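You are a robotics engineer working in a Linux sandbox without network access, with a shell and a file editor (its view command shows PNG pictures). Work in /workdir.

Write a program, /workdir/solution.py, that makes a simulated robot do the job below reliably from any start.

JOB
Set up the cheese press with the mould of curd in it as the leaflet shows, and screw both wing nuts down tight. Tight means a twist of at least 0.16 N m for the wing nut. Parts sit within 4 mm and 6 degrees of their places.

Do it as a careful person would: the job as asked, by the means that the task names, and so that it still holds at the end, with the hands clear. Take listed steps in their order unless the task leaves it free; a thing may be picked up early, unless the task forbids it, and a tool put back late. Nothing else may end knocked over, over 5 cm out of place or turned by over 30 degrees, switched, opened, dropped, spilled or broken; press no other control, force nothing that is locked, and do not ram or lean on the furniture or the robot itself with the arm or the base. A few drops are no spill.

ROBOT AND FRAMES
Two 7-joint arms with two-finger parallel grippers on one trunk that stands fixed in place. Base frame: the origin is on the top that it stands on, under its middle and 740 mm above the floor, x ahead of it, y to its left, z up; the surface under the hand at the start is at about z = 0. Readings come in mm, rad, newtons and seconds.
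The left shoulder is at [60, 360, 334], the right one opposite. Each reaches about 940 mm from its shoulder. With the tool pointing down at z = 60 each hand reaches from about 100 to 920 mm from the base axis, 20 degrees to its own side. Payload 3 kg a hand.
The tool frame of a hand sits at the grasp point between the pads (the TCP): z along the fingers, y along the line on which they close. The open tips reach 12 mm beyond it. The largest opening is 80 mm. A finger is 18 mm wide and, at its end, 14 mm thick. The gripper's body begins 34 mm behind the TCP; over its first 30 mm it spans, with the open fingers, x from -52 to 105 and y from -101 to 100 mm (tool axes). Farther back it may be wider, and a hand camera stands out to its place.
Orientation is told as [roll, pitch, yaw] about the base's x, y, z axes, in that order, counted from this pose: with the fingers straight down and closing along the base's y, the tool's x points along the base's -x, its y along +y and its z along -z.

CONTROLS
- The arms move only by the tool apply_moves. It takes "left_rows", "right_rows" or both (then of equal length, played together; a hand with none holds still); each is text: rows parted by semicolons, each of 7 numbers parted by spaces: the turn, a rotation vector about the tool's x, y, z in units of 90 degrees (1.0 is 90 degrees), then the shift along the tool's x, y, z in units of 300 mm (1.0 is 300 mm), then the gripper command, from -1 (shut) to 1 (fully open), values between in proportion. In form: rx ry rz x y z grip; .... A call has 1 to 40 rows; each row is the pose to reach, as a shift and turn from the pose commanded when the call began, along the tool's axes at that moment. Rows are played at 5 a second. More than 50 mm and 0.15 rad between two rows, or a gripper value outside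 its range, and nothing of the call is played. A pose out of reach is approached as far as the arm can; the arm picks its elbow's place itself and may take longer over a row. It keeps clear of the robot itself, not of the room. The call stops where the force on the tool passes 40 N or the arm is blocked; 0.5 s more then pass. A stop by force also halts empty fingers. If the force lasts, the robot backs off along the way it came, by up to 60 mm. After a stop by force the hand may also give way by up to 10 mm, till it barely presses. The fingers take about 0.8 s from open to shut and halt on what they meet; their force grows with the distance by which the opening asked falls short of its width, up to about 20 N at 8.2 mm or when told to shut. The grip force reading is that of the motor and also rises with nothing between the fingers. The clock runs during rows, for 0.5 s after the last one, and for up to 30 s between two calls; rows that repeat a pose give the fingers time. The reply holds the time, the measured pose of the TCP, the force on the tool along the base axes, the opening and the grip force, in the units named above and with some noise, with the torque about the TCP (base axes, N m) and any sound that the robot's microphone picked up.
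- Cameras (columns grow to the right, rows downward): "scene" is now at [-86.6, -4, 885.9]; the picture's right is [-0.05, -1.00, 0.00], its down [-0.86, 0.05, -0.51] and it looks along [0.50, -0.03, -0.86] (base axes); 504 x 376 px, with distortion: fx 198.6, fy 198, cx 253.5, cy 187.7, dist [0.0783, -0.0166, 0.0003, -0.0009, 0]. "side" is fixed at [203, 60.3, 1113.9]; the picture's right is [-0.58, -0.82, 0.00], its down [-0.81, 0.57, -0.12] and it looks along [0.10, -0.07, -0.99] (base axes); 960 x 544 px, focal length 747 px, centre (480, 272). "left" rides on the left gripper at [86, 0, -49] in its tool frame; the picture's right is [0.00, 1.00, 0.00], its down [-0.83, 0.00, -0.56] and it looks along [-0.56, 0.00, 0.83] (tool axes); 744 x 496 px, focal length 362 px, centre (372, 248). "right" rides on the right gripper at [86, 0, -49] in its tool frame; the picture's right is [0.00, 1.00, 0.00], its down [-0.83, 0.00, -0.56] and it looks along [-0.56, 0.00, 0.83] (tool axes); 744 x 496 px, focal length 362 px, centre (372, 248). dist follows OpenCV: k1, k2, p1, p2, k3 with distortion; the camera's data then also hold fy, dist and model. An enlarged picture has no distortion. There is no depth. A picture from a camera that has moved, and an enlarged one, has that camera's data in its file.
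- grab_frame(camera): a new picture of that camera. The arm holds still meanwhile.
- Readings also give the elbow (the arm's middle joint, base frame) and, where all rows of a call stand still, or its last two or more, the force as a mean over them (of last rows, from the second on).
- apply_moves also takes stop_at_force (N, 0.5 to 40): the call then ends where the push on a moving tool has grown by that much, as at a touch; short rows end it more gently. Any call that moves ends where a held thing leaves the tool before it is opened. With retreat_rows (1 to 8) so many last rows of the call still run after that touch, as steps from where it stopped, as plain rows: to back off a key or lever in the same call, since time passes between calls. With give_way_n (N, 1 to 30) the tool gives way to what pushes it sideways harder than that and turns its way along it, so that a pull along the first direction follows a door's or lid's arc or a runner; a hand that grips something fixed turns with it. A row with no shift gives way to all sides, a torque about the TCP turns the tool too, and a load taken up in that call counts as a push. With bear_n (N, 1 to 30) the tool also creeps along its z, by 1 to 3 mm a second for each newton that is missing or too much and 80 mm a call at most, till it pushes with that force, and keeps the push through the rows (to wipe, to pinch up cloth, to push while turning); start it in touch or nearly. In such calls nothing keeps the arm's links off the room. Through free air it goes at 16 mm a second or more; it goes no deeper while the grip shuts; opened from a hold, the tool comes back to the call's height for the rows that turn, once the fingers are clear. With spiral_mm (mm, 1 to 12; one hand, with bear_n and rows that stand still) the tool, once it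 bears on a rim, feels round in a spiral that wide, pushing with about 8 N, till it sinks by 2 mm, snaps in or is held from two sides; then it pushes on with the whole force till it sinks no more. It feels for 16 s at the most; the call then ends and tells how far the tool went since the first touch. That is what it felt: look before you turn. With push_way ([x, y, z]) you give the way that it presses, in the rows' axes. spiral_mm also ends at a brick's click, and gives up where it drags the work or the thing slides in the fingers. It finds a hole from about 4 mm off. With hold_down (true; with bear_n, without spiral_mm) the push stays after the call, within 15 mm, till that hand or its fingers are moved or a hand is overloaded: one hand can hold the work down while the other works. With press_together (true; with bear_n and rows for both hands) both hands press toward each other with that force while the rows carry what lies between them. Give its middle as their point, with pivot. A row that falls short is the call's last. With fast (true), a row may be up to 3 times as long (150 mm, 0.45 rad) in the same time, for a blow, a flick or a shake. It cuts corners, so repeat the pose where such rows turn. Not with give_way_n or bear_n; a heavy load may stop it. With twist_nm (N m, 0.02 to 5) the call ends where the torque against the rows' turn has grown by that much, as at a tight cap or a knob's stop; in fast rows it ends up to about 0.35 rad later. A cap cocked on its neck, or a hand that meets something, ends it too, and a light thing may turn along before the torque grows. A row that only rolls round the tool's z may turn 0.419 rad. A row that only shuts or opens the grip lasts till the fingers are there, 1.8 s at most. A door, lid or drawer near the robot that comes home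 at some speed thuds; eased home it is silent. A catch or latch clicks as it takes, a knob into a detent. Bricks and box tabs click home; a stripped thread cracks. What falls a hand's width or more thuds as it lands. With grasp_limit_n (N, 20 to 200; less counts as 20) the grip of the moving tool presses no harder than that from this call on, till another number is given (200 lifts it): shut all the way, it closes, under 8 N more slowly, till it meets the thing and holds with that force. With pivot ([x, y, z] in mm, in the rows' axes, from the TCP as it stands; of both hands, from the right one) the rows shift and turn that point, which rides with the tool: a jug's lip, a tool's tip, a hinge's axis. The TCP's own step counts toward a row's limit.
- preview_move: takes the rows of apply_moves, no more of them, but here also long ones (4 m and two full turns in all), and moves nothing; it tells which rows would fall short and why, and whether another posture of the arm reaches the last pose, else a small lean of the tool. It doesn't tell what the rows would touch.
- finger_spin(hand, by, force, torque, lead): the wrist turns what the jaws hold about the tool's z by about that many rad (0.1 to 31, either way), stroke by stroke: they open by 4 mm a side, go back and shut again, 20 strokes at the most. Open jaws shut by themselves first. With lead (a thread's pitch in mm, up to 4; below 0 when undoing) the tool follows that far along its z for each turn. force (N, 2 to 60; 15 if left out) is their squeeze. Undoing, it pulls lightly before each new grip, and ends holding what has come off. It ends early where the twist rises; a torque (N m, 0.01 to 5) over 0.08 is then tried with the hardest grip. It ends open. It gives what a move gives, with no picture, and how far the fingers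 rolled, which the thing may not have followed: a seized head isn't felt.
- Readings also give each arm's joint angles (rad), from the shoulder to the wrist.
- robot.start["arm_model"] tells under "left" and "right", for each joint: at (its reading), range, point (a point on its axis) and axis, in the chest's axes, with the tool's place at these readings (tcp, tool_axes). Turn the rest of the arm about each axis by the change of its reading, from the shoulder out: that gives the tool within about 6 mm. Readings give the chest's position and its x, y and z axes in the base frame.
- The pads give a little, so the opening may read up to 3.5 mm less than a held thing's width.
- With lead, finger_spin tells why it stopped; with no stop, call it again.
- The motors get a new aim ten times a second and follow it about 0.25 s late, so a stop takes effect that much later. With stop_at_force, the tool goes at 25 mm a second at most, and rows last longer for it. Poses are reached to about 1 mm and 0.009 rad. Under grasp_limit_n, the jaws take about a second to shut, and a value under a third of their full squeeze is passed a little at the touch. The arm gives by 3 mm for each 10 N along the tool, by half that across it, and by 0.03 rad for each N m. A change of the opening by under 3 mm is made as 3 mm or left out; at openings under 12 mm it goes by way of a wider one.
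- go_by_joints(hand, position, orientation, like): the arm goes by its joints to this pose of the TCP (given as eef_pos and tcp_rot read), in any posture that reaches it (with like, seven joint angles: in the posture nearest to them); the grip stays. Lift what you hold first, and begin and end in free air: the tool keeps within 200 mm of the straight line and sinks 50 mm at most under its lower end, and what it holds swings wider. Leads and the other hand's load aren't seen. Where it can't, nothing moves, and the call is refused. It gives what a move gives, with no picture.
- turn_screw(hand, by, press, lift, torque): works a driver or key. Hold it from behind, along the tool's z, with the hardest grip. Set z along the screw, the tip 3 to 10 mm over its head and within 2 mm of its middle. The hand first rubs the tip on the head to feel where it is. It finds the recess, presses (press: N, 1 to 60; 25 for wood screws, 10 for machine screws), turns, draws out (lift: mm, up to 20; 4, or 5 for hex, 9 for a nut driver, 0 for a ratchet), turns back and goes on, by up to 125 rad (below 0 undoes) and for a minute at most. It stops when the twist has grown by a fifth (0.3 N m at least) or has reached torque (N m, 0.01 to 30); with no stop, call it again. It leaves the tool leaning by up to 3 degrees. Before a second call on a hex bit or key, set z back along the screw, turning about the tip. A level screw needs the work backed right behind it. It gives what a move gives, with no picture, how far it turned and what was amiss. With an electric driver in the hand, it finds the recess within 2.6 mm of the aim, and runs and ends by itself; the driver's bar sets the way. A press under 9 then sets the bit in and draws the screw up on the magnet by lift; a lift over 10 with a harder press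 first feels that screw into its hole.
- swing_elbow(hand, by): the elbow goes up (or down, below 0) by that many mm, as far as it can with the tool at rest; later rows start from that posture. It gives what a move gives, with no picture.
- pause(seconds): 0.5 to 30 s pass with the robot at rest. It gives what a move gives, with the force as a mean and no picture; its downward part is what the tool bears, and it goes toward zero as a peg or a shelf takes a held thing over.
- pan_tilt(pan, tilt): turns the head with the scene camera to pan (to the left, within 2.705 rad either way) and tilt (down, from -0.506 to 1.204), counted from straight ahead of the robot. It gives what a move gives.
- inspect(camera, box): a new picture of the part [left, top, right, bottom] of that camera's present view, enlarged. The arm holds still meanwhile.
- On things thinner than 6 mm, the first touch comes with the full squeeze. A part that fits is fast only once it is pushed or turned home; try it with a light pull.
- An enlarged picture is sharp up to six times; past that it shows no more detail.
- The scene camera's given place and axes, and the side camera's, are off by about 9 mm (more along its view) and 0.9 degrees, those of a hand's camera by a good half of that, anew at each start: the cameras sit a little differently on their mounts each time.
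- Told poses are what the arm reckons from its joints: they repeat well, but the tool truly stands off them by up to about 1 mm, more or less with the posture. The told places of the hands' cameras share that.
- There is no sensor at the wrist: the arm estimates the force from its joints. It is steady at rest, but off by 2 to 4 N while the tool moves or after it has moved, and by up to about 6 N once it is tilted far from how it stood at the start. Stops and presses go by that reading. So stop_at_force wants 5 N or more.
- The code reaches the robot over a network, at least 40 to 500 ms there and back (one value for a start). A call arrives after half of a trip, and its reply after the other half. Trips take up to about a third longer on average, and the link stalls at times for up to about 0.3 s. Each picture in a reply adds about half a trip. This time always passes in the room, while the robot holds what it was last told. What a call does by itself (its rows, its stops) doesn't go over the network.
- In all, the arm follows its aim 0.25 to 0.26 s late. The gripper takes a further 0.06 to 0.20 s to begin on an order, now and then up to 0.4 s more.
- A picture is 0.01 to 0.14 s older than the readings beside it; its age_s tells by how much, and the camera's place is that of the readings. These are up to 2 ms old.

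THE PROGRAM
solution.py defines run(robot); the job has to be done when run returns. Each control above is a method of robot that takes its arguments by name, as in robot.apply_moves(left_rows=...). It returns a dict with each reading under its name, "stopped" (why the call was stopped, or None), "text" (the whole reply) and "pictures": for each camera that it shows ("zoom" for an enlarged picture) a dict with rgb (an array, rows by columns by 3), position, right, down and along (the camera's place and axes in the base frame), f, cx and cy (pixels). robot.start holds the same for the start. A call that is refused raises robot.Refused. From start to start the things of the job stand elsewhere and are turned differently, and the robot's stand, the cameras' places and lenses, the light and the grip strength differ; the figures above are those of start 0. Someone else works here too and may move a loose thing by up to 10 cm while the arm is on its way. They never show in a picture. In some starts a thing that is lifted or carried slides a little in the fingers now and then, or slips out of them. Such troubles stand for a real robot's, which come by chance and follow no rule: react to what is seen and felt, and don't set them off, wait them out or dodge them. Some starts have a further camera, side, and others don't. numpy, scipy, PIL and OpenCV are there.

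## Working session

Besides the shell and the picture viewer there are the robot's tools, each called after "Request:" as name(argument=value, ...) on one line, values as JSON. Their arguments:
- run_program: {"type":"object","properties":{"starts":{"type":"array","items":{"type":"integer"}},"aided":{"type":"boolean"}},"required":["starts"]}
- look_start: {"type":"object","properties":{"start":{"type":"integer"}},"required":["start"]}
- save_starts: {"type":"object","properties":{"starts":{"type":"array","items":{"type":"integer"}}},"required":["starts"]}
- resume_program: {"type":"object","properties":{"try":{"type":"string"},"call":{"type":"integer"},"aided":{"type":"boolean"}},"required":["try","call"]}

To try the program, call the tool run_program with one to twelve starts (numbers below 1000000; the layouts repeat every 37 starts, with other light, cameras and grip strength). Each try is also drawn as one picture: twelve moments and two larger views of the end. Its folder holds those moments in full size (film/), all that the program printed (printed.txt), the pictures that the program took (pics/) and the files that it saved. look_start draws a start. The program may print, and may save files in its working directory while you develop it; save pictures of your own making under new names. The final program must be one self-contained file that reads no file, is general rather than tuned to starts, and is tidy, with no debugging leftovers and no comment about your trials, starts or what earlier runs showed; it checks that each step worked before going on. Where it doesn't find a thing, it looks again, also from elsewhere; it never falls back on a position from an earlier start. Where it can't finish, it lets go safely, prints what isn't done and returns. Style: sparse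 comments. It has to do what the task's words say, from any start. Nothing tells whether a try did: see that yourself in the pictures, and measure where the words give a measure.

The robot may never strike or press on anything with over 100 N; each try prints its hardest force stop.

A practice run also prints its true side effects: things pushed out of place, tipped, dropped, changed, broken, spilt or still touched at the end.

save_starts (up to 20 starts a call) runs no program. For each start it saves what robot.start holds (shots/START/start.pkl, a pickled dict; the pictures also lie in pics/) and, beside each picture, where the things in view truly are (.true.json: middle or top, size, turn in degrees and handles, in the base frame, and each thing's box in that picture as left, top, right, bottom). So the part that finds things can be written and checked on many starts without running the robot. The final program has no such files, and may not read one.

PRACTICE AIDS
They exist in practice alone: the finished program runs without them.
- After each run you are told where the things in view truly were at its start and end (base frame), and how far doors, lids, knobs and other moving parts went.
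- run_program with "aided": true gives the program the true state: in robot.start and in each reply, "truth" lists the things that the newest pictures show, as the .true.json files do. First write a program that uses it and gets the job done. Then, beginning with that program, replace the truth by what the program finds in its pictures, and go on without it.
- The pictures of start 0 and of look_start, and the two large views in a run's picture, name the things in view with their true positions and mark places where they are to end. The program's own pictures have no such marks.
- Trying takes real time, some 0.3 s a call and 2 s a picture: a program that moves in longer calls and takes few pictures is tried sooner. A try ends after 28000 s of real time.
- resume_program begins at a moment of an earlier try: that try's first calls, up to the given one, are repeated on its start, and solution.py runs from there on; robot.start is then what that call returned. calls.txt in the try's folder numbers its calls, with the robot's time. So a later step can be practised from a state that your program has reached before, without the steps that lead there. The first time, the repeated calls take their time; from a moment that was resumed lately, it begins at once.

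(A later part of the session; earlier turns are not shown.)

View /workdir/v/a.png

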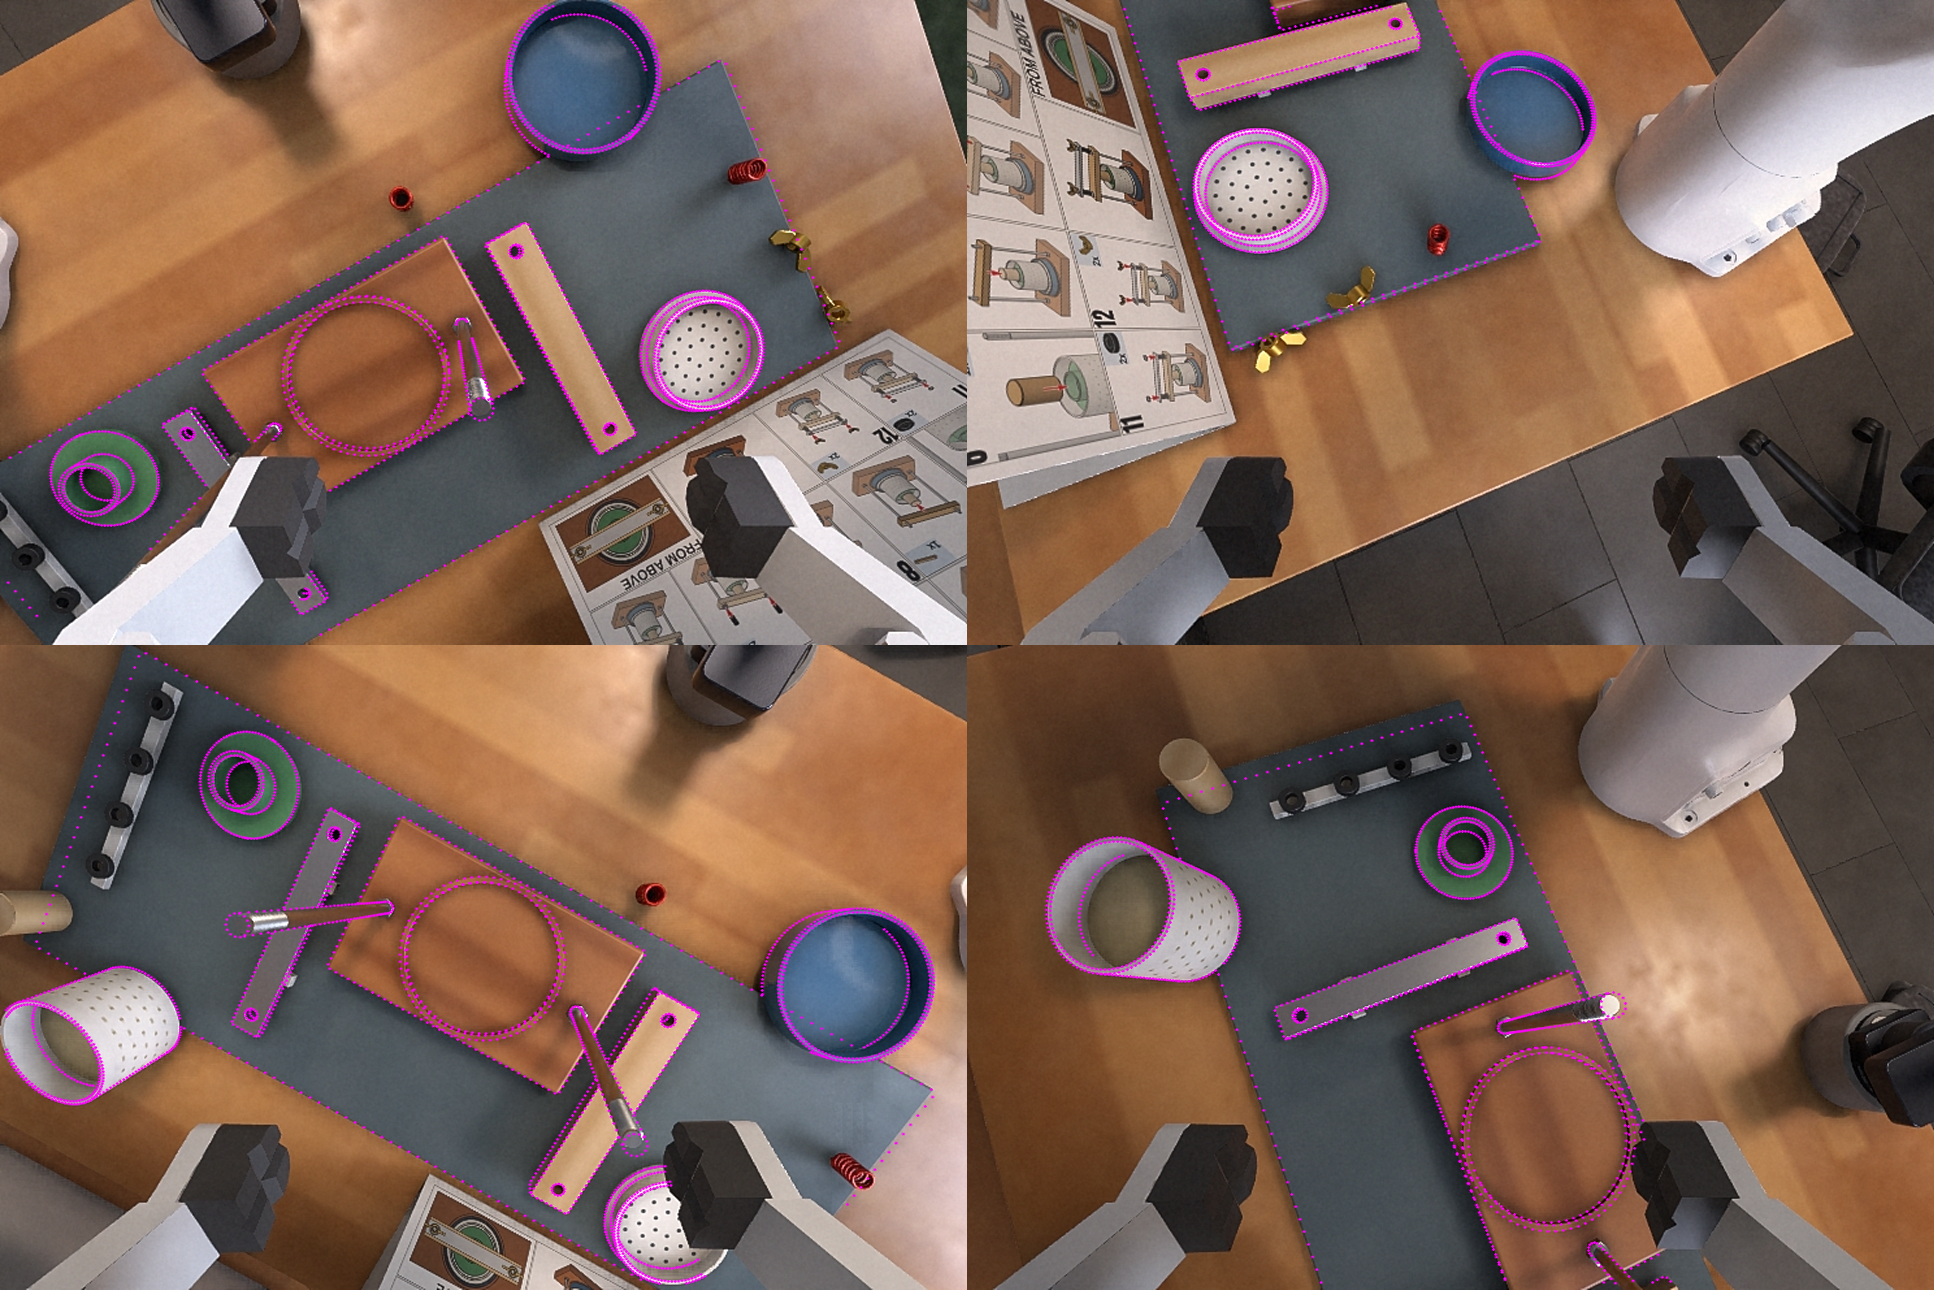

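```bash
cd /workdir; ls; wc -l src/*; cat src/a_kin.py src/b_shapes.py
```

```text
build.sh
dev.py
devlib.py
devvis.py
exp.sh
fake.py
kin0.py
lsstarts.py
meas.py
mont.py
ortho.py
pics
runs
shots
solution.py
sph0.py
src
start0
surveys
v
  191 src/a_kin.py
  212 src/b_shapes.py
   69 src/c_parts.py
  180 src/d_vision.py
  307 src/e_arm.py
   59 src/f_room.py
 1018 total
"""Sets up the cheese press as the leaflet shows and tightens both wing nuts.

Lengths are in mm, poses are 4x4 matrices in the base frame.
"""
import itertools

import cv2
import numpy as np
from scipy import ndimage
from scipy.optimize import least_squares
from scipy.sparse.csgraph import dijkstra
from scipy.spatial.distance import cdist
from scipy.spatial.transform import Rotation

PI = np.pi
EX, EY, EZ = np.eye(3)
DOWN = np.diag([-1.0, 1.0, -1.0])


class Failed(Exception):
    pass


# ---------------------------------------------------------------- geometry

def unit(v):
    v = np.asarray(v, float)
    return v / np.maximum(np.linalg.norm(v, axis=-1, keepdims=True), 1e-12)


def norm(v):
    return np.linalg.norm(v, axis=-1)


def turn(vector):
    return Rotation.from_rotvec(np.asarray(vector, float)).as_matrix()


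def rotvec(R):
    return Rotation.from_matrix(R).as_rotvec()


def pose(p=(0, 0, 0), R=np.eye(3)):
    T = np.eye(4)
    T[:3, :3], T[:3, 3] = R, p
    return T


def spin(axis, angle):
    return pose(R=turn(np.asarray(axis) * angle))


def inv(T):
    return pose(-T[:3, :3].T @ T[:3, 3], T[:3, :3].T)


def moved(T, by):
    return pose(T[:3, 3] + by, T[:3, :3])


def apply(T, points):
    return np.asarray(points, float) @ T[:3, :3].T + T[:3, 3]


def spread(poses, points):
    """Points carried by each of a stack of poses."""
    return points @ poses[..., :3, :3].swapaxes(-1, -2) + poses[..., None, :3, 3]


def axes(z, y):
    z = unit(z)
    x = unit(np.cross(y, z))
    return np.column_stack([x, np.cross(z, x), z])


def heading(angle):
    angle = np.asarray(angle, float)
    return np.stack([np.cos(angle), np.sin(angle), 0 * angle], -1)


def wrap(angle, period=2 * PI):
    return (angle + period / 2) % period - period / 2


def between(A, B, t):
    w = rotvec(A[:3, :3].T @ B[:3, :3])
    return pose(A[:3, 3] + t * (B[:3, 3] - A[:3, 3]), A[:3, :3] @ turn(w * t))


def gap(A, B):
    return norm(A[:3, 3] - B[:3, 3]), norm(rotvec(A[:3, :3].T @ B[:3, :3]))


# -------------------------------------------------------------- kinematics

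LINK_A = [0, 0, 0, 82.5, -82.5, 0, 88]
LINK_D = [0, 0, 316, 0, 384, 0, 0]
LINK_TWIST = [0, -1, 1, 1, -1, 1, 1]
FLANGE = pose((0, 0, 207), np.diag([-1.0, -1.0, 1.0]))
JOINT_SIGN = {"left": np.array([-1, 1, -1, -1, -1, -1, -1.0]),
              "right": np.array([1, 1, 1, -1, 1, -1, 1.0])}
JOINT_ZERO = np.array([0, 0, 0, 0, 0, PI, 0])


def link_step(i, q):
    c, s = np.cos(q), np.sin(q)
    sa = LINK_TWIST[i]
    ca = 1 - abs(sa)
    T = np.zeros(np.shape(q) + (4, 4))
    T[..., 0, 0], T[..., 0, 1], T[..., 0, 3] = c, -s, LINK_A[i]
    T[..., 1, 0], T[..., 1, 1], T[..., 1, 2], T[..., 1, 3] = s * ca, c * ca, -sa, -sa * LINK_D[i]
    T[..., 2, 0], T[..., 2, 1], T[..., 2, 2], T[..., 2, 3] = s * sa, c * sa, ca, ca * LINK_D[i]
    T[..., 3, 3] = 1
    return T


class Chain:
    """Kinematics of one arm."""

    def __init__(self, side, start):
        model = start["arm_model"][side]
        self.sign = JOINT_SIGN[side]
        self.shoulder = np.add(model["point"][0], start["chest position"])
        ends = self.from_reading(np.array(model["range"]).T)
        self.low, self.high = ends.min(0), ends.max(0)

    def from_reading(self, reading):
        return self.sign * np.asarray(reading, float) + JOINT_ZERO

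    def to_reading(self, q):
        return (q - JOINT_ZERO) * self.sign

    def frames(self, q):
        """The seven link frames and the tool frame."""
        T, out = pose(self.shoulder), []
        for i in range(7):
            T = T @ link_step(i, q[..., i])
            out.append(T)
        return out + [T @ FLANGE]

    def tool(self, q):
        return self.frames(q)[-1]

    def slack(self, q):
        return np.minimum(q - self.low, self.high - q).min(-1)

    def postures(self, tools, step=0.12, slack=0.08):
        """All postures for a stack of tool poses, and the index of the pose of each."""
        tools = np.reshape(tools, (-1, 4, 4))
        last = np.arange(self.low[6] + slack, self.high[6] - slack, step)
        T6 = (tools @ inv(FLANGE))[:, None] @ np.linalg.inv(link_step(6, last))
        v = np.einsum("...ji,...j->...i", T6[..., :3, :3], self.shoulder - T6[..., :3, 3])
        a, upper, fore = LINK_A[3], LINK_D[2], LINK_D[4]
        k = complex(upper * fore - a * a, a * (upper + fore))
        c = ((v ** 2).sum(-1) - upper ** 2 - fore ** 2 - 2 * a * a) / (2 * abs(k))
        q4 = -np.angle(k) - np.arccos(np.clip(c, -1, 1))
        vx = a - upper * np.sin(q4) - a * np.cos(q4)
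        vy = a * np.sin(q4) - upper * np.cos(q4) - fore
        i, j = np.nonzero((abs(c) < 1) & (abs(v[..., 2]) < vx) & (q4 > self.low[3] + slack))
        v, q4, vx, vy, T6 = v[i, j], q4[i, j], vx[i, j], vy[i, j], T6[i, j]
        first = np.arcsin(v[:, 2] / vx)
        found = []
        for q5 in (first, wrap(PI - first)):
            q6 = np.arctan2(vy, vx * np.cos(q5)) - np.arctan2(v[:, 1], v[:, 0])
            q6 = wrap(q6 - 1.9) + 1.9
            lower = (link_step(3, q4) @ link_step(4, q5) @ link_step(5, q6))[:, :3, :3]
            R = T6[:, :3, :3] @ lower.transpose(0, 2, 1)
            for s in (1, -1):
                found.append(np.column_stack([
                    np.arctan2(s * R[:, 1, 2], s * R[:, 0, 2]), s * np.arccos(np.clip(R[:, 2, 2], -1, 1)),
                    np.arctan2(s * R[:, 2, 1], -s * R[:, 2, 0]), q4, q5, q6, last[j]]))
        q, index = np.concatenate(found), np.tile(i, 4)
        ok = self.slack(q) >= slack
        return q[ok], index[ok]

    def jacobian(self, q):
        frames = self.frames(q)
        z = np.stack([T[..., :3, 2] for T in frames[:7]], -2)
        arm = frames[7][..., None, :3, 3] - np.stack([T[..., :3, 3] for T in frames[:7]], -2)
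        return np.concatenate([np.cross(z, arm) / 1000, z], -1).swapaxes(-1, -2), frames[7]

    def follow(self, q, tools, rounds=3):
        """The postures nearest to q that reach the tool poses, and by how much they miss."""
        for k in range(rounds + 1):
            J, T = self.jacobian(q)
            swing = np.cross(T[..., :3, :3], tools[..., :3, :3], axis=-2).sum(-1) / 2
            error = np.concatenate([(tools[..., :3, 3] - T[..., :3, 3]) / 1000, swing], -1)
            if k == rounds:
                return q, norm(error) * 1000
            Jt = J.swapaxes(-1, -2)
            q = q + (Jt @ np.linalg.solve(J @ Jt + 1e-5 * np.eye(6), error[..., None]))[..., 0]


# ------------------------------------------------------------------ shapes

class Solid:
    """A convex outline drawn out from z0 to z1, with round holes (x, y, radius) through it."""

    def __init__(self, z0, z1, holes=(), frame=None):
        self.z0, self.z1, self.holes, self.frame = z0, z1, holes, frame
        self.back = None if frame is None else inv(frame)

    def local(self, points):
        return points if self.frame is None else apply(self.back, points)

    def distance(self, points):
        P = self.local(points)
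        a = self.flat_distance(P[..., :2])
        for x, y, r in self.holes:
            a = np.maximum(a, r - np.hypot(P[..., 0] - x, P[..., 1] - y))
        b = np.maximum(self.z0 - P[..., 2], P[..., 2] - self.z1)
        return np.minimum(np.maximum(a, b), 0) + np.hypot(np.maximum(a, 0), np.maximum(b, 0))

    def pierced(self, points, eye):
        """How far each line of sight from a point to the eye runs inside the solid."""
        P = self.local(points)
        D = self.local(eye) - P
        length = norm(D)
        D = D / length[:, None] + 1e-9
        a, b = (self.z0 - P[:, 2]) / D[:, 2], (self.z1 - P[:, 2]) / D[:, 2]
        near, far = self.flat_span(P[:, :2], D[:, :2])
        near = np.maximum(np.maximum(near, np.minimum(a, b)), 0)
        far = np.minimum(np.minimum(far, np.maximum(a, b)), length)
        inside = np.maximum(far - near, 0)
        for x, y, r in self.holes:
            a, b = circle_span(P[:, :2] - (x, y), D[:, :2], r)
            inside -= np.maximum(np.minimum(far, b) - np.maximum(near, a), 0)
        return inside

    def edges(self, eye, spacing):
        """Points and tangents of all edges and outlines, as seen from the eye."""
        found = self.own_edges(self.local(eye), spacing)
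        for x, y, r in self.holes:
            found += [circle_edge(x, y, z, r, spacing) for z in (self.z0, self.z1)]
        P, D = (np.concatenate(a) for a in zip(*found))
        return (P, D) if self.frame is None else (apply(self.frame, P), D @ self.frame[:3, :3].T)

    def corners(self):
        P = np.array([(x, y, z) for x, y in self.outline for z in (self.z0, self.z1)])
        return P if self.frame is None else apply(self.frame, P)


def circle_span(P, D, radius):
    a, b = (D ** 2).sum(1), (P * D).sum(1)
    root = np.sqrt(np.maximum(b * b - a * ((P ** 2).sum(1) - radius ** 2), 0))
    return (-b - root) / a, (-b + root) / a


def circle_edge(x, y, z, radius, spacing):
    angle = np.linspace(0, 2 * PI, max(int(2 * PI * radius / spacing), 14), endpoint=False)
    return heading(angle) * radius + (x, y, z), heading(angle + PI / 2)


def line_edge(a, b, spacing):
    a, b = np.asarray(a, float), np.asarray(b, float)
    n = max(int(norm(b - a) / spacing), 1)
    return a + np.outer((np.arange(n) + 0.5) / n, b - a), np.tile(unit(b - a), (n, 1))


class Cylinder(Solid):
    def __init__(self, radius, z0, z1, bore=0, at=(0, 0)):
        super().__init__(z0, z1, [(*at, bore)] if bore else [])
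        self.radius, self.at = radius, np.array(at, float)
        self.outline = heading(np.arange(16) * PI / 8)[:, :2] * radius + at

    def flat_distance(self, P):
        return norm(P - self.at) - self.radius

    def flat_span(self, P, D):
        return circle_span(P - self.at, D, self.radius - 0.02)

    def own_edges(self, eye, spacing):
        found = [circle_edge(*self.at, z, self.radius, spacing) for z in (self.z0, self.z1)]
        v = eye[:2] - self.at
        if norm(v) > self.radius and self.z1 - self.z0 > 2:
            for side in (1, -1):
                p = self.at + self.radius * heading(
                    np.arctan2(v[1], v[0]) + side * np.arccos(self.radius / norm(v)))[:2]
                found.append(line_edge((*p, self.z0), (*p, self.z1), spacing))
        return found


class Prism(Solid):
    def __init__(self, outline, z0, z1, holes=(), frame=None):
        super().__init__(z0, z1, holes, frame)
        self.outline = np.array(outline, float)
        side = unit(np.roll(self.outline, -1, 0) - self.outline)
        self.normals = np.column_stack([side[:, 1], -side[:, 0]])
        self.offsets = (self.normals * self.outline).sum(1)

    def flat_distance(self, P):
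        return (P @ self.normals.T - self.offsets).max(-1)

    def flat_span(self, P, D):
        rate = D @ self.normals.T
        t = (self.offsets - 0.01 - P @ self.normals.T) / rate
        return np.where(rate < 0, t, -np.inf).max(1), np.where(rate > 0, t, np.inf).min(1)

    def own_edges(self, eye, spacing):
        found = []
        for a, b in zip(self.outline, np.roll(self.outline, -1, 0)):
            found += [line_edge((*a, z), (*b, z), spacing) for z in (self.z0, self.z1)]
            found.append(line_edge((*a, self.z0), (*a, self.z1), spacing))
        return found


class Coil(Cylinder):
    """A coil spring: a tube to the touch, a wound wire to the eye."""

    def __init__(self, radius, wire, height, turns):
        super().__init__(radius + wire, 0, height, radius - wire)
        t = np.linspace(0, 1, 36 * int(turns))
        self.wire = wire
        self.line = heading(2 * PI * turns * t) * radius + np.outer(wire + (height - 2 * wire) * t, EZ)
        self.core = Balls(self.line, np.full(len(t), 0.85 * wire))

    def pierced(self, points, eye):
        return self.core.hides(points, eye) * 1.0

    def edges(self, eye, spacing):
        skip = max(int(spacing / norm(self.line[1] - self.line[0])), 1)
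        P, D = self.line[::skip], unit(np.gradient(self.line, axis=0))[::skip]
        side = unit(np.cross(D, P - eye)) * self.wire
        return np.vstack([P + side, P - side]), np.vstack([D, D])


def box(x0, x1, y0, y1, z0, z1, holes=()):
    return Prism([(x0, y0), (x1, y0), (x1, y1), (x0, y1)], z0, z1, holes)


class Model:
    """A rigid body made of solids."""

    def __init__(self, solids):
        self.solids = solids
        self.corners = np.concatenate([s.corners() for s in solids])
        self.low, self.high = self.corners.min(0), self.corners.max(0)
        self.middle = (self.low + self.high) / 2
        self.reach = norm(self.corners - self.middle).max()
        self.height = self.high[2]

    def distance(self, points):
        return np.min([s.distance(points) for s in self.solids], 0)

    def hides(self, points, eye):
        return sum(s.pierced(points, eye) for s in self.solids) > 0.25

    def edges(self, eye, spacing):
        P, D = (np.concatenate(a) for a in zip(*[s.edges(eye, spacing) for s in self.solids]))
        seen = ~self.hides(P, eye)
        return P[seen], D[seen]


class Thing:
    """A model at a pose."""

    def __init__(self, model, T=np.eye(4)):
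        self.model, self.T, self.back = model, T, inv(T)
        self.middle = apply(T, model.middle)
        corners = apply(T, model.corners)
        self.low, self.high = corners.min(0), corners.max(0)

    def distance(self, points):
        return self.model.distance(apply(self.back, points))

    def hides(self, points, eye):
        sight, off = points.mean(0) - eye, self.middle - eye
        nearest = unit(sight) * np.clip(off @ unit(sight), 0, norm(sight))
        if norm(off - nearest) > self.model.reach + norm(points - points.mean(0)).max():
            return np.zeros(len(points), bool)
        return self.model.hides(apply(self.back, points), apply(self.back, eye))


class Balls:
    """A body made of spheres."""

    def __init__(self, centres, radii):
        self.centres, self.radii = centres, radii
        self.low, self.high = (centres - radii[:, None]).min(0), (centres + radii[:, None]).max(0)

    def distance(self, points):
        return (cdist(points, self.centres) - self.radii).min(1)

    def hides(self, points, eye):
        way, off = unit(eye - points), self.centres - eye
        ahead = -way @ off.T
        return ((ahead > 0) & (ahead < norm(points - eye)[:, None])
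                & ((off ** 2).sum(1) - ahead ** 2 < self.radii ** 2)).any(1)


def clearance(obstacles, centres, radii, enough=40):
    """The least gap between any obstacle and each set of spheres."""
    points = centres.reshape(-1, 3)
    radii = np.broadcast_to(radii, centres.shape[:-1]).ravel()
    gaps = np.full(len(points), float(enough))
    low, high = (points - (radii + enough)[:, None]).T, (points + (radii + enough)[:, None]).T
    for thing in obstacles:
        near = np.arange(len(points))
        for k in (2, 1, 0):
            near = near[(low[k, near] < thing.high[k]) & (high[k, near] > thing.low[k])]
        if len(near):
            gaps[near] = np.minimum(gaps[near], thing.distance(points[near]) - radii[near])
    return gaps.reshape(centres.shape[:-1]).min(-1)
```

```bash
cd /workdir; cat src/c_parts.py src/d_vision.py
```

```text
# ------------------------------------------------------------------- parts

PAD = 9
UPRIGHT, ON_SIDE = np.eye(3), turn(EX * PI / 2)


class Grasp:
    """A tool pose on a part, the opening at which the pads meet it, and the opening to come with."""

    def __init__(self, T, width, ajar, cost):
        self.T, self.width, self.ajar, self.cost = T, width, ajar, cost
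        self.inside = ajar < width


def grasps(at, width, ajar, pitches=(0,), backs=(0,), cost=0.0, frame=np.eye(4)):
    """Grasps that close along y with the pads' middle at a point, pitched (degrees) and drawn back (mm)."""
    return [Grasp(frame @ pose(at, turn(EY * np.radians(pitch)) @ DOWN) @ pose((0, 0, -3 - back)), width, ajar,
                  cost + max(pitch / 50, -pitch / 35) + back / 15)
            for pitch in pitches for back in backs]


def tube(radius, bore, z0, z1, bevel):
    return [Cylinder(radius, z0 + bevel, z1 - bevel, bore), Cylinder(radius - bevel, z0, z1, bore and bore + bevel)]


class Part(Model):
    """A kind of loose part: its shape, how it may lie, and how it may be held."""

    def __init__(self, name, solids, holds=(), turns=24, flips=False, rests=(UPRIGHT,), stays_level=False):
        super().__init__(solids)
        self.name, self.rests, self.stays_level = name, rests, stays_level
        self.holds = sorted(holds, key=lambda grasp: grasp.cost)
        self.round = turns > 2
        self.turns = np.array([spin(EZ, 2 * PI * k / turns) for k in range(turns)])
        self.flip = pose((0, 0, self.height), turn(EX * PI)) if flips else None
        self.alike = np.vstack([self.turns, self.flip @ self.turns]) if flips else self.turns
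        half = (self.high - self.low) / 2
        count = 1 if half[0] < 3 * half[1] else 7
        centres = self.middle + np.outer(np.linspace(-1, 1, count), EX) * (half[0] - half[0] / count)
        radius = cdist(self.corners, centres).min(1).max()
        self.cover = np.column_stack([centres, np.full(count, radius)])


ROD_AT, ROD_TOP, ROD_RADIUS, BASE_TOP = 95, 245, 5, 24
LEANS = (0, 15, -15, 30, -25, 40, 48)

MAT = Part("mat", [box(-152.5, 152.5, -410, 410, 0, 12)], turns=2)
FRAME = Part("frame", [box(-120, 120, -75, 75, 0, BASE_TOP), Cylinder(71.7, BASE_TOP, 30, 67.2)]
             + [Cylinder(ROD_RADIUS, BASE_TOP, ROD_TOP, at=(x, 0)) for x in (-ROD_AT, ROD_AT)], turns=2)
DISH = Part("whey dish", [Cylinder(66, 0, 24, 63), Cylinder(63.1, 0, 3)],
            [g for y in (-64.5, 64.5) for g in grasps((0, y, 18.5), 3, 20, LEANS, (0, 4))], stays_level=True)
DRAIN = Part("drain plate", [Cylinder(60.5, 0, 6), Cylinder(54.5, 6, 22, 50.8)],
             grasps((0, 0, 17.5), 73.6, 58), stays_level=True)
MOULD = Part("mould", [Cylinder(50, 0, 85, 46.8), Cylinder(46.9, 0, 61)],
             grasps((0, 0, 77), 65.6, 48), stays_level=True)
FOLLOWER = Part("follower", [Cylinder(46, 0, 8), Cylinder(24.4, 8, 28, 20.8)],
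                grasps((0, 0, 20), 48.4, 68, LEANS, (0, 4)))
PUSHER = Part("pusher", [Cylinder(20, 0, 55)], grasps((0, 0, 42), 40, 60, LEANS), flips=True, rests=(UPRIGHT, ON_SIDE))
BAR_HOLES = [(x, 0, 6) for x in (-ROD_AT, ROD_AT)]
WOODEN_BAR = Part("wooden bar", [box(-113, 113, -20, 20, 0, 18, BAR_HOLES)], turns=2, flips=True)
METAL_BAR = Part("metal bar", [box(-113, 113, -14, 14, 0, 8, BAR_HOLES)], turns=2, flips=True)
WASHER = Part("washer", [Cylinder(12, 0, 7, 5.6)], flips=True)
SPRING = Part("spring", [Coil(8, 1.5, 32, 6)], flips=True, rests=(UPRIGHT, ON_SIDE))
WING = [(9, 2.5), (14, 2.5), (25, 13), (25, 21), (20.5, 24), (9, 11)]
NUT = Part("wing nut", [Cylinder(9.5, 0, 11, 5.3)]
           + [Prism(WING, -2.25, 2.25, frame=spin(EZ, angle) @ spin(EX, PI / 2)) for angle in (0, PI)],
           turns=2, rests=(UPRIGHT, ON_SIDE))


# ------------------------------------------------------------ edge fitting

class View:
    """A picture from a hand's camera, and whatever of the robot was in its way."""

    def __init__(self, picture, tool, mount, blockers=()):
        self.picture, self.tool, self.T, self.blockers = picture, tool, tool @ mount, list(blockers)
        self.rgb, self.f = picture["rgb"], picture["f"]
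        self.centre = np.array([picture["cx"], picture["cy"]]) - 0.5
        self.size = np.array(self.rgb.shape[1::-1])
        self.eye = self.T[:3, 3]
        self.cache = {}

    def project(self, points):
        P = (points - self.eye) @ self.T[:3, :3]
        depth = np.maximum(P[..., 2], 1e-3)
        return P[..., :2] * self.f / depth[..., None] + self.centre, depth

    def shows(self, uv, border=2):
        return ((uv >= border) & (uv <= self.size - 1 - border)).all(-1)

    def rays(self, uv):
        uv = (np.asarray(uv, float) - self.centre) / self.f
        return unit(np.concatenate([uv, np.ones_like(uv[..., :1])], -1)) @ self.T[:3, :3].T

    def at_height(self, uv, z):
        d = self.rays(uv)
        return self.eye + d * ((z - self.eye[2]) / np.minimum(d[..., 2], -1e-3))[..., None]

    def hidden(self, points, others=()):
        out = np.zeros(len(points), bool)
        for thing in [*self.blockers, *others] if len(points) else []:
            out |= thing.hides(points, self.eye)
        return out

    def smooth(self, blur):
        level = int(max(round(2 * np.log2(blur / 0.7)), 0))
        if level not in self.cache:
            image = np.log(self.rgb.astype(np.float32) + 16)
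            self.cache[level] = cv2.GaussianBlur(image, (0, 0), 0.7 * 2 ** (level / 2))
        return self.cache[level]


def sample(image, uv):
    flat = uv.reshape(len(uv), -1, 2).astype(np.float32)
    out = cv2.remap(image, flat, None, cv2.INTER_LINEAR, borderMode=cv2.BORDER_REPLICATE)
    return out.reshape(uv.shape[:-1] + image.shape[2:])


TAPS = 14


def edge_peaks(view, uv, normal, step):
    """For each tap along each normal: the place (in taps) and weight of the nearest edge."""
    taps = np.arange(-TAPS - 2, TAPS + 3)
    tangent = normal[:, ::-1] * (1, -1)
    side = np.array([-1.5, 0, 1.5])[:, None, None] * tangent[:, None, None]
    grid = uv[:, None, None] + step * (side + taps[:, None] * normal[:, None, None])
    strip = sample(view.smooth(0.8 * step), grid)
    across = norm((strip[:, :, 2:] - strip[:, :, :-2]).mean(1))
    along = norm(strip[:, 2] - strip[:, 0])[:, 2:-2] * 2 / 3
    a, b, c = across[:, :-2], across[:, 1:-1], across[:, 2:]
    weight = (b * b / (b * b + 2 * along ** 2 + 1e-9)) ** 2 * b * b / (b * b + 0.06 ** 2)
    peak = (b > a) & (b >= c) & (weight > 0.12)
    place = taps[2:-2] + 0.5 * (c - a) / np.maximum(2 * b - a - c, 1e-9)
    index = np.arange(2 * TAPS + 1)
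    before = np.maximum.accumulate(np.where(peak, index, -99), 1)
    after = np.minimum.accumulate(np.where(peak, index, 199)[:, ::-1], 1)[:, ::-1]
    nearest = np.clip(np.where(index - before <= after - index, before, after), 0, 2 * TAPS)
    return (np.take_along_axis(np.where(peak, place, 99), nearest, 1),
            np.take_along_axis(weight * peak, nearest, 1))


def edge_points(model, T, view, others, spacing):
    """Visible edge points: pixels, normals, and how they move with a shift and turn of the part."""
    P, D = model.edges(apply(inv(T), view.eye), spacing)
    P, D = apply(T, P), D @ T[:3, :3].T
    uv, depth = view.project(P)
    keep = view.shows(uv, 4) & (depth > 20) & (norm(np.cross(D, unit(P - view.eye))) > 0.2)
    keep[keep] = ~view.hidden(P[keep], others)
    P, D, uv, depth = P[keep], D[keep], uv[keep], depth[keep]
    tangent = unit(view.project(P + 0.05 * D)[0] - uv)
    normal = tangent[:, ::-1] * (1, -1)
    slope = np.column_stack([normal * view.f, -((uv - view.centre) * normal).sum(1)]) / depth[:, None]
    slope = slope @ view.T[:3, :3].T
    return uv, normal, np.hstack([slope, np.cross(P - apply(T, model.middle), slope)])


class Fit(Thing):
    """A thing as found: the share of its edges that the pictures show, and how firmly they fix its pose."""

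    def __init__(self, model, T, support=0.0, count=0, firmness=np.zeros((6, 6))):
        super().__init__(model, T)
        self.support, self.count, self.firmness = support, count, firmness


def nudge(model, T, delta):
    middle, R = apply(T, model.middle), turn(delta[3:])
    return pose(middle + delta[:3] - R @ middle, R) @ T


def fit(model, guess, views, shift, tilt, others=(), finest=0.15, starts=24, points=1.0):
    """Moves a model from its guessed pose until its edges lie on those in the pictures.

    shift (mm) and tilt (rad) tell how far off the guess may be, per axis or for all three.
    """
    sigma = np.concatenate([np.broadcast_to(shift, 3), np.broadcast_to(tilt, 3)]).astype(float)
    lever = np.repeat([1, 0.7 * model.reach], 3)
    spacing = (0.35 * model.reach ** 0.62 + 0.3) / points
    rng = np.random.default_rng(1)
    T, scope, last = guess, (sigma * lever).max(), False
    for _ in range(8):
        rows = []
        for view in views:
            uv, normal, J = edge_points(model, T, view, others, spacing)
            if len(uv) >= 8:
                scale = np.median(norm(J[:, :3]))
                step = max(max(scope * 2.4 / TAPS, finest) * scale, 0.7)
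                rows.append((J * sigma / step, *edge_peaks(view, uv, normal, step),
                             np.full(len(uv), step / scale)))
        if not rows:
            return Fit(model, T)
        J, place, weight, grain = (np.concatenate(a) for a in zip(*rows))
        done = offset(model, guess, T) / sigma
        x = rng.normal(size=(1 if last else starts, 6)) * np.minimum(scope / (sigma * lever), 1) * 0.8
        x[0] = 0
        trust = min(40 * len(rows) / len(J), 1)
        line = np.arange(len(J))
        for width in (1.6, 1.2, 1, 1) if last else (4, 3, 2.2, 1.6, 1.2, 1, 1):
            d = x @ J.T
            tap = np.clip(np.rint(d).astype(int) + TAPS, 0, 2 * TAPS)
            miss = place[line, tap] - d
            hit = weight[line, tap] * np.exp(-0.5 * (miss / width) ** 2)
            H = (J.T * (hit * trust)[:, None]) @ J + np.eye(6)
            x = x + np.linalg.solve(H, ((hit * trust * miss) @ J - x - done)[..., None])[..., 0]
        best = np.argmax(hit.sum(1) * trust - 0.25 * ((x + done) ** 2).sum(1))
        T = nudge(model, T, x[best] * sigma)
        if last:
            break
        last = scope * 2.4 / TAPS <= grain.min() * 1.01 and grain.min() <= max(finest, 0.7 / scale) * 1.01
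        scope = max(scope * 0.3, 0.01)
    return Fit(model, T, hit[best].mean(), len(J), (H[best] - np.eye(6)) / np.outer(sigma, sigma))


def offset(model, T, new):
    return np.concatenate([apply(new, model.middle) - apply(T, model.middle), rotvec(new[:3, :3] @ T[:3, :3].T)])


def calibrate(mounts, views, things, doubt):
    """Corrects the cameras' mounts so that all pictures agree on where the things are.

    views holds a list of pictures for each mount. The first thing lies flat on the table.
    """
    size = 6 * (len(mounts) + len(things))
    seen = []
    for m, group in enumerate(views):
        for view, (k, thing) in itertools.product(group, enumerate(things)):
            found = fit(thing.model, thing.T, [view], doubt, doubt / 400, things[:k] + things[k + 1:], finest=0.4)
            if found.support > 0.35 and found.count > 30:
                R, A = view.T[:3, :3], np.zeros((6, size))
                A[:3, 6 * m:6 * m + 3] = A[3:, 6 * m + 3:6 * m + 6] = -R
                A[:3, 6 * m + 3:6 * m + 6] = np.cross(thing.middle - view.eye, R, axis=0)
                A[:, 6 * (len(mounts) + k):][:, :6] = np.eye(6)
                slack = np.diag([0.4] * 3 + [0.002] * 3) ** 2
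                firmness = np.linalg.solve(np.eye(6) + found.firmness @ slack, found.firmness)
                seen.append((A, firmness, offset(thing.model, thing.T, found.T)))
    prior = np.array([6, 6, 6, 0.015, 0.015, 0.015] * len(mounts)
                     + [30, 30, 0.1, 1e-4, 1e-4, 0.1] + [30, 30, 30, 0.2, 0.2, 0.2] * (len(things) - 1)) ** -2.0
    x = np.zeros(size)
    for tolerance in (1e4, 300, 30, 8, 8, 8):
        H, g = np.diag(prior), np.zeros(size)
        for A, firmness, d in seen:
            weight = 1 / (1 + (d - A @ x) @ firmness @ (d - A @ x) / tolerance)
            H, g = H + weight * A.T @ firmness @ A, g + weight * A.T @ firmness @ d
        x = np.linalg.solve(H, g)
    x = x.reshape(-1, 6)
    return ([mount @ pose(d[:3], turn(d[3:])) for mount, d in zip(mounts, x)],
            [Thing(thing.model, nudge(thing.model, thing.T, d)) for thing, d in zip(things, x[len(mounts):])])
```

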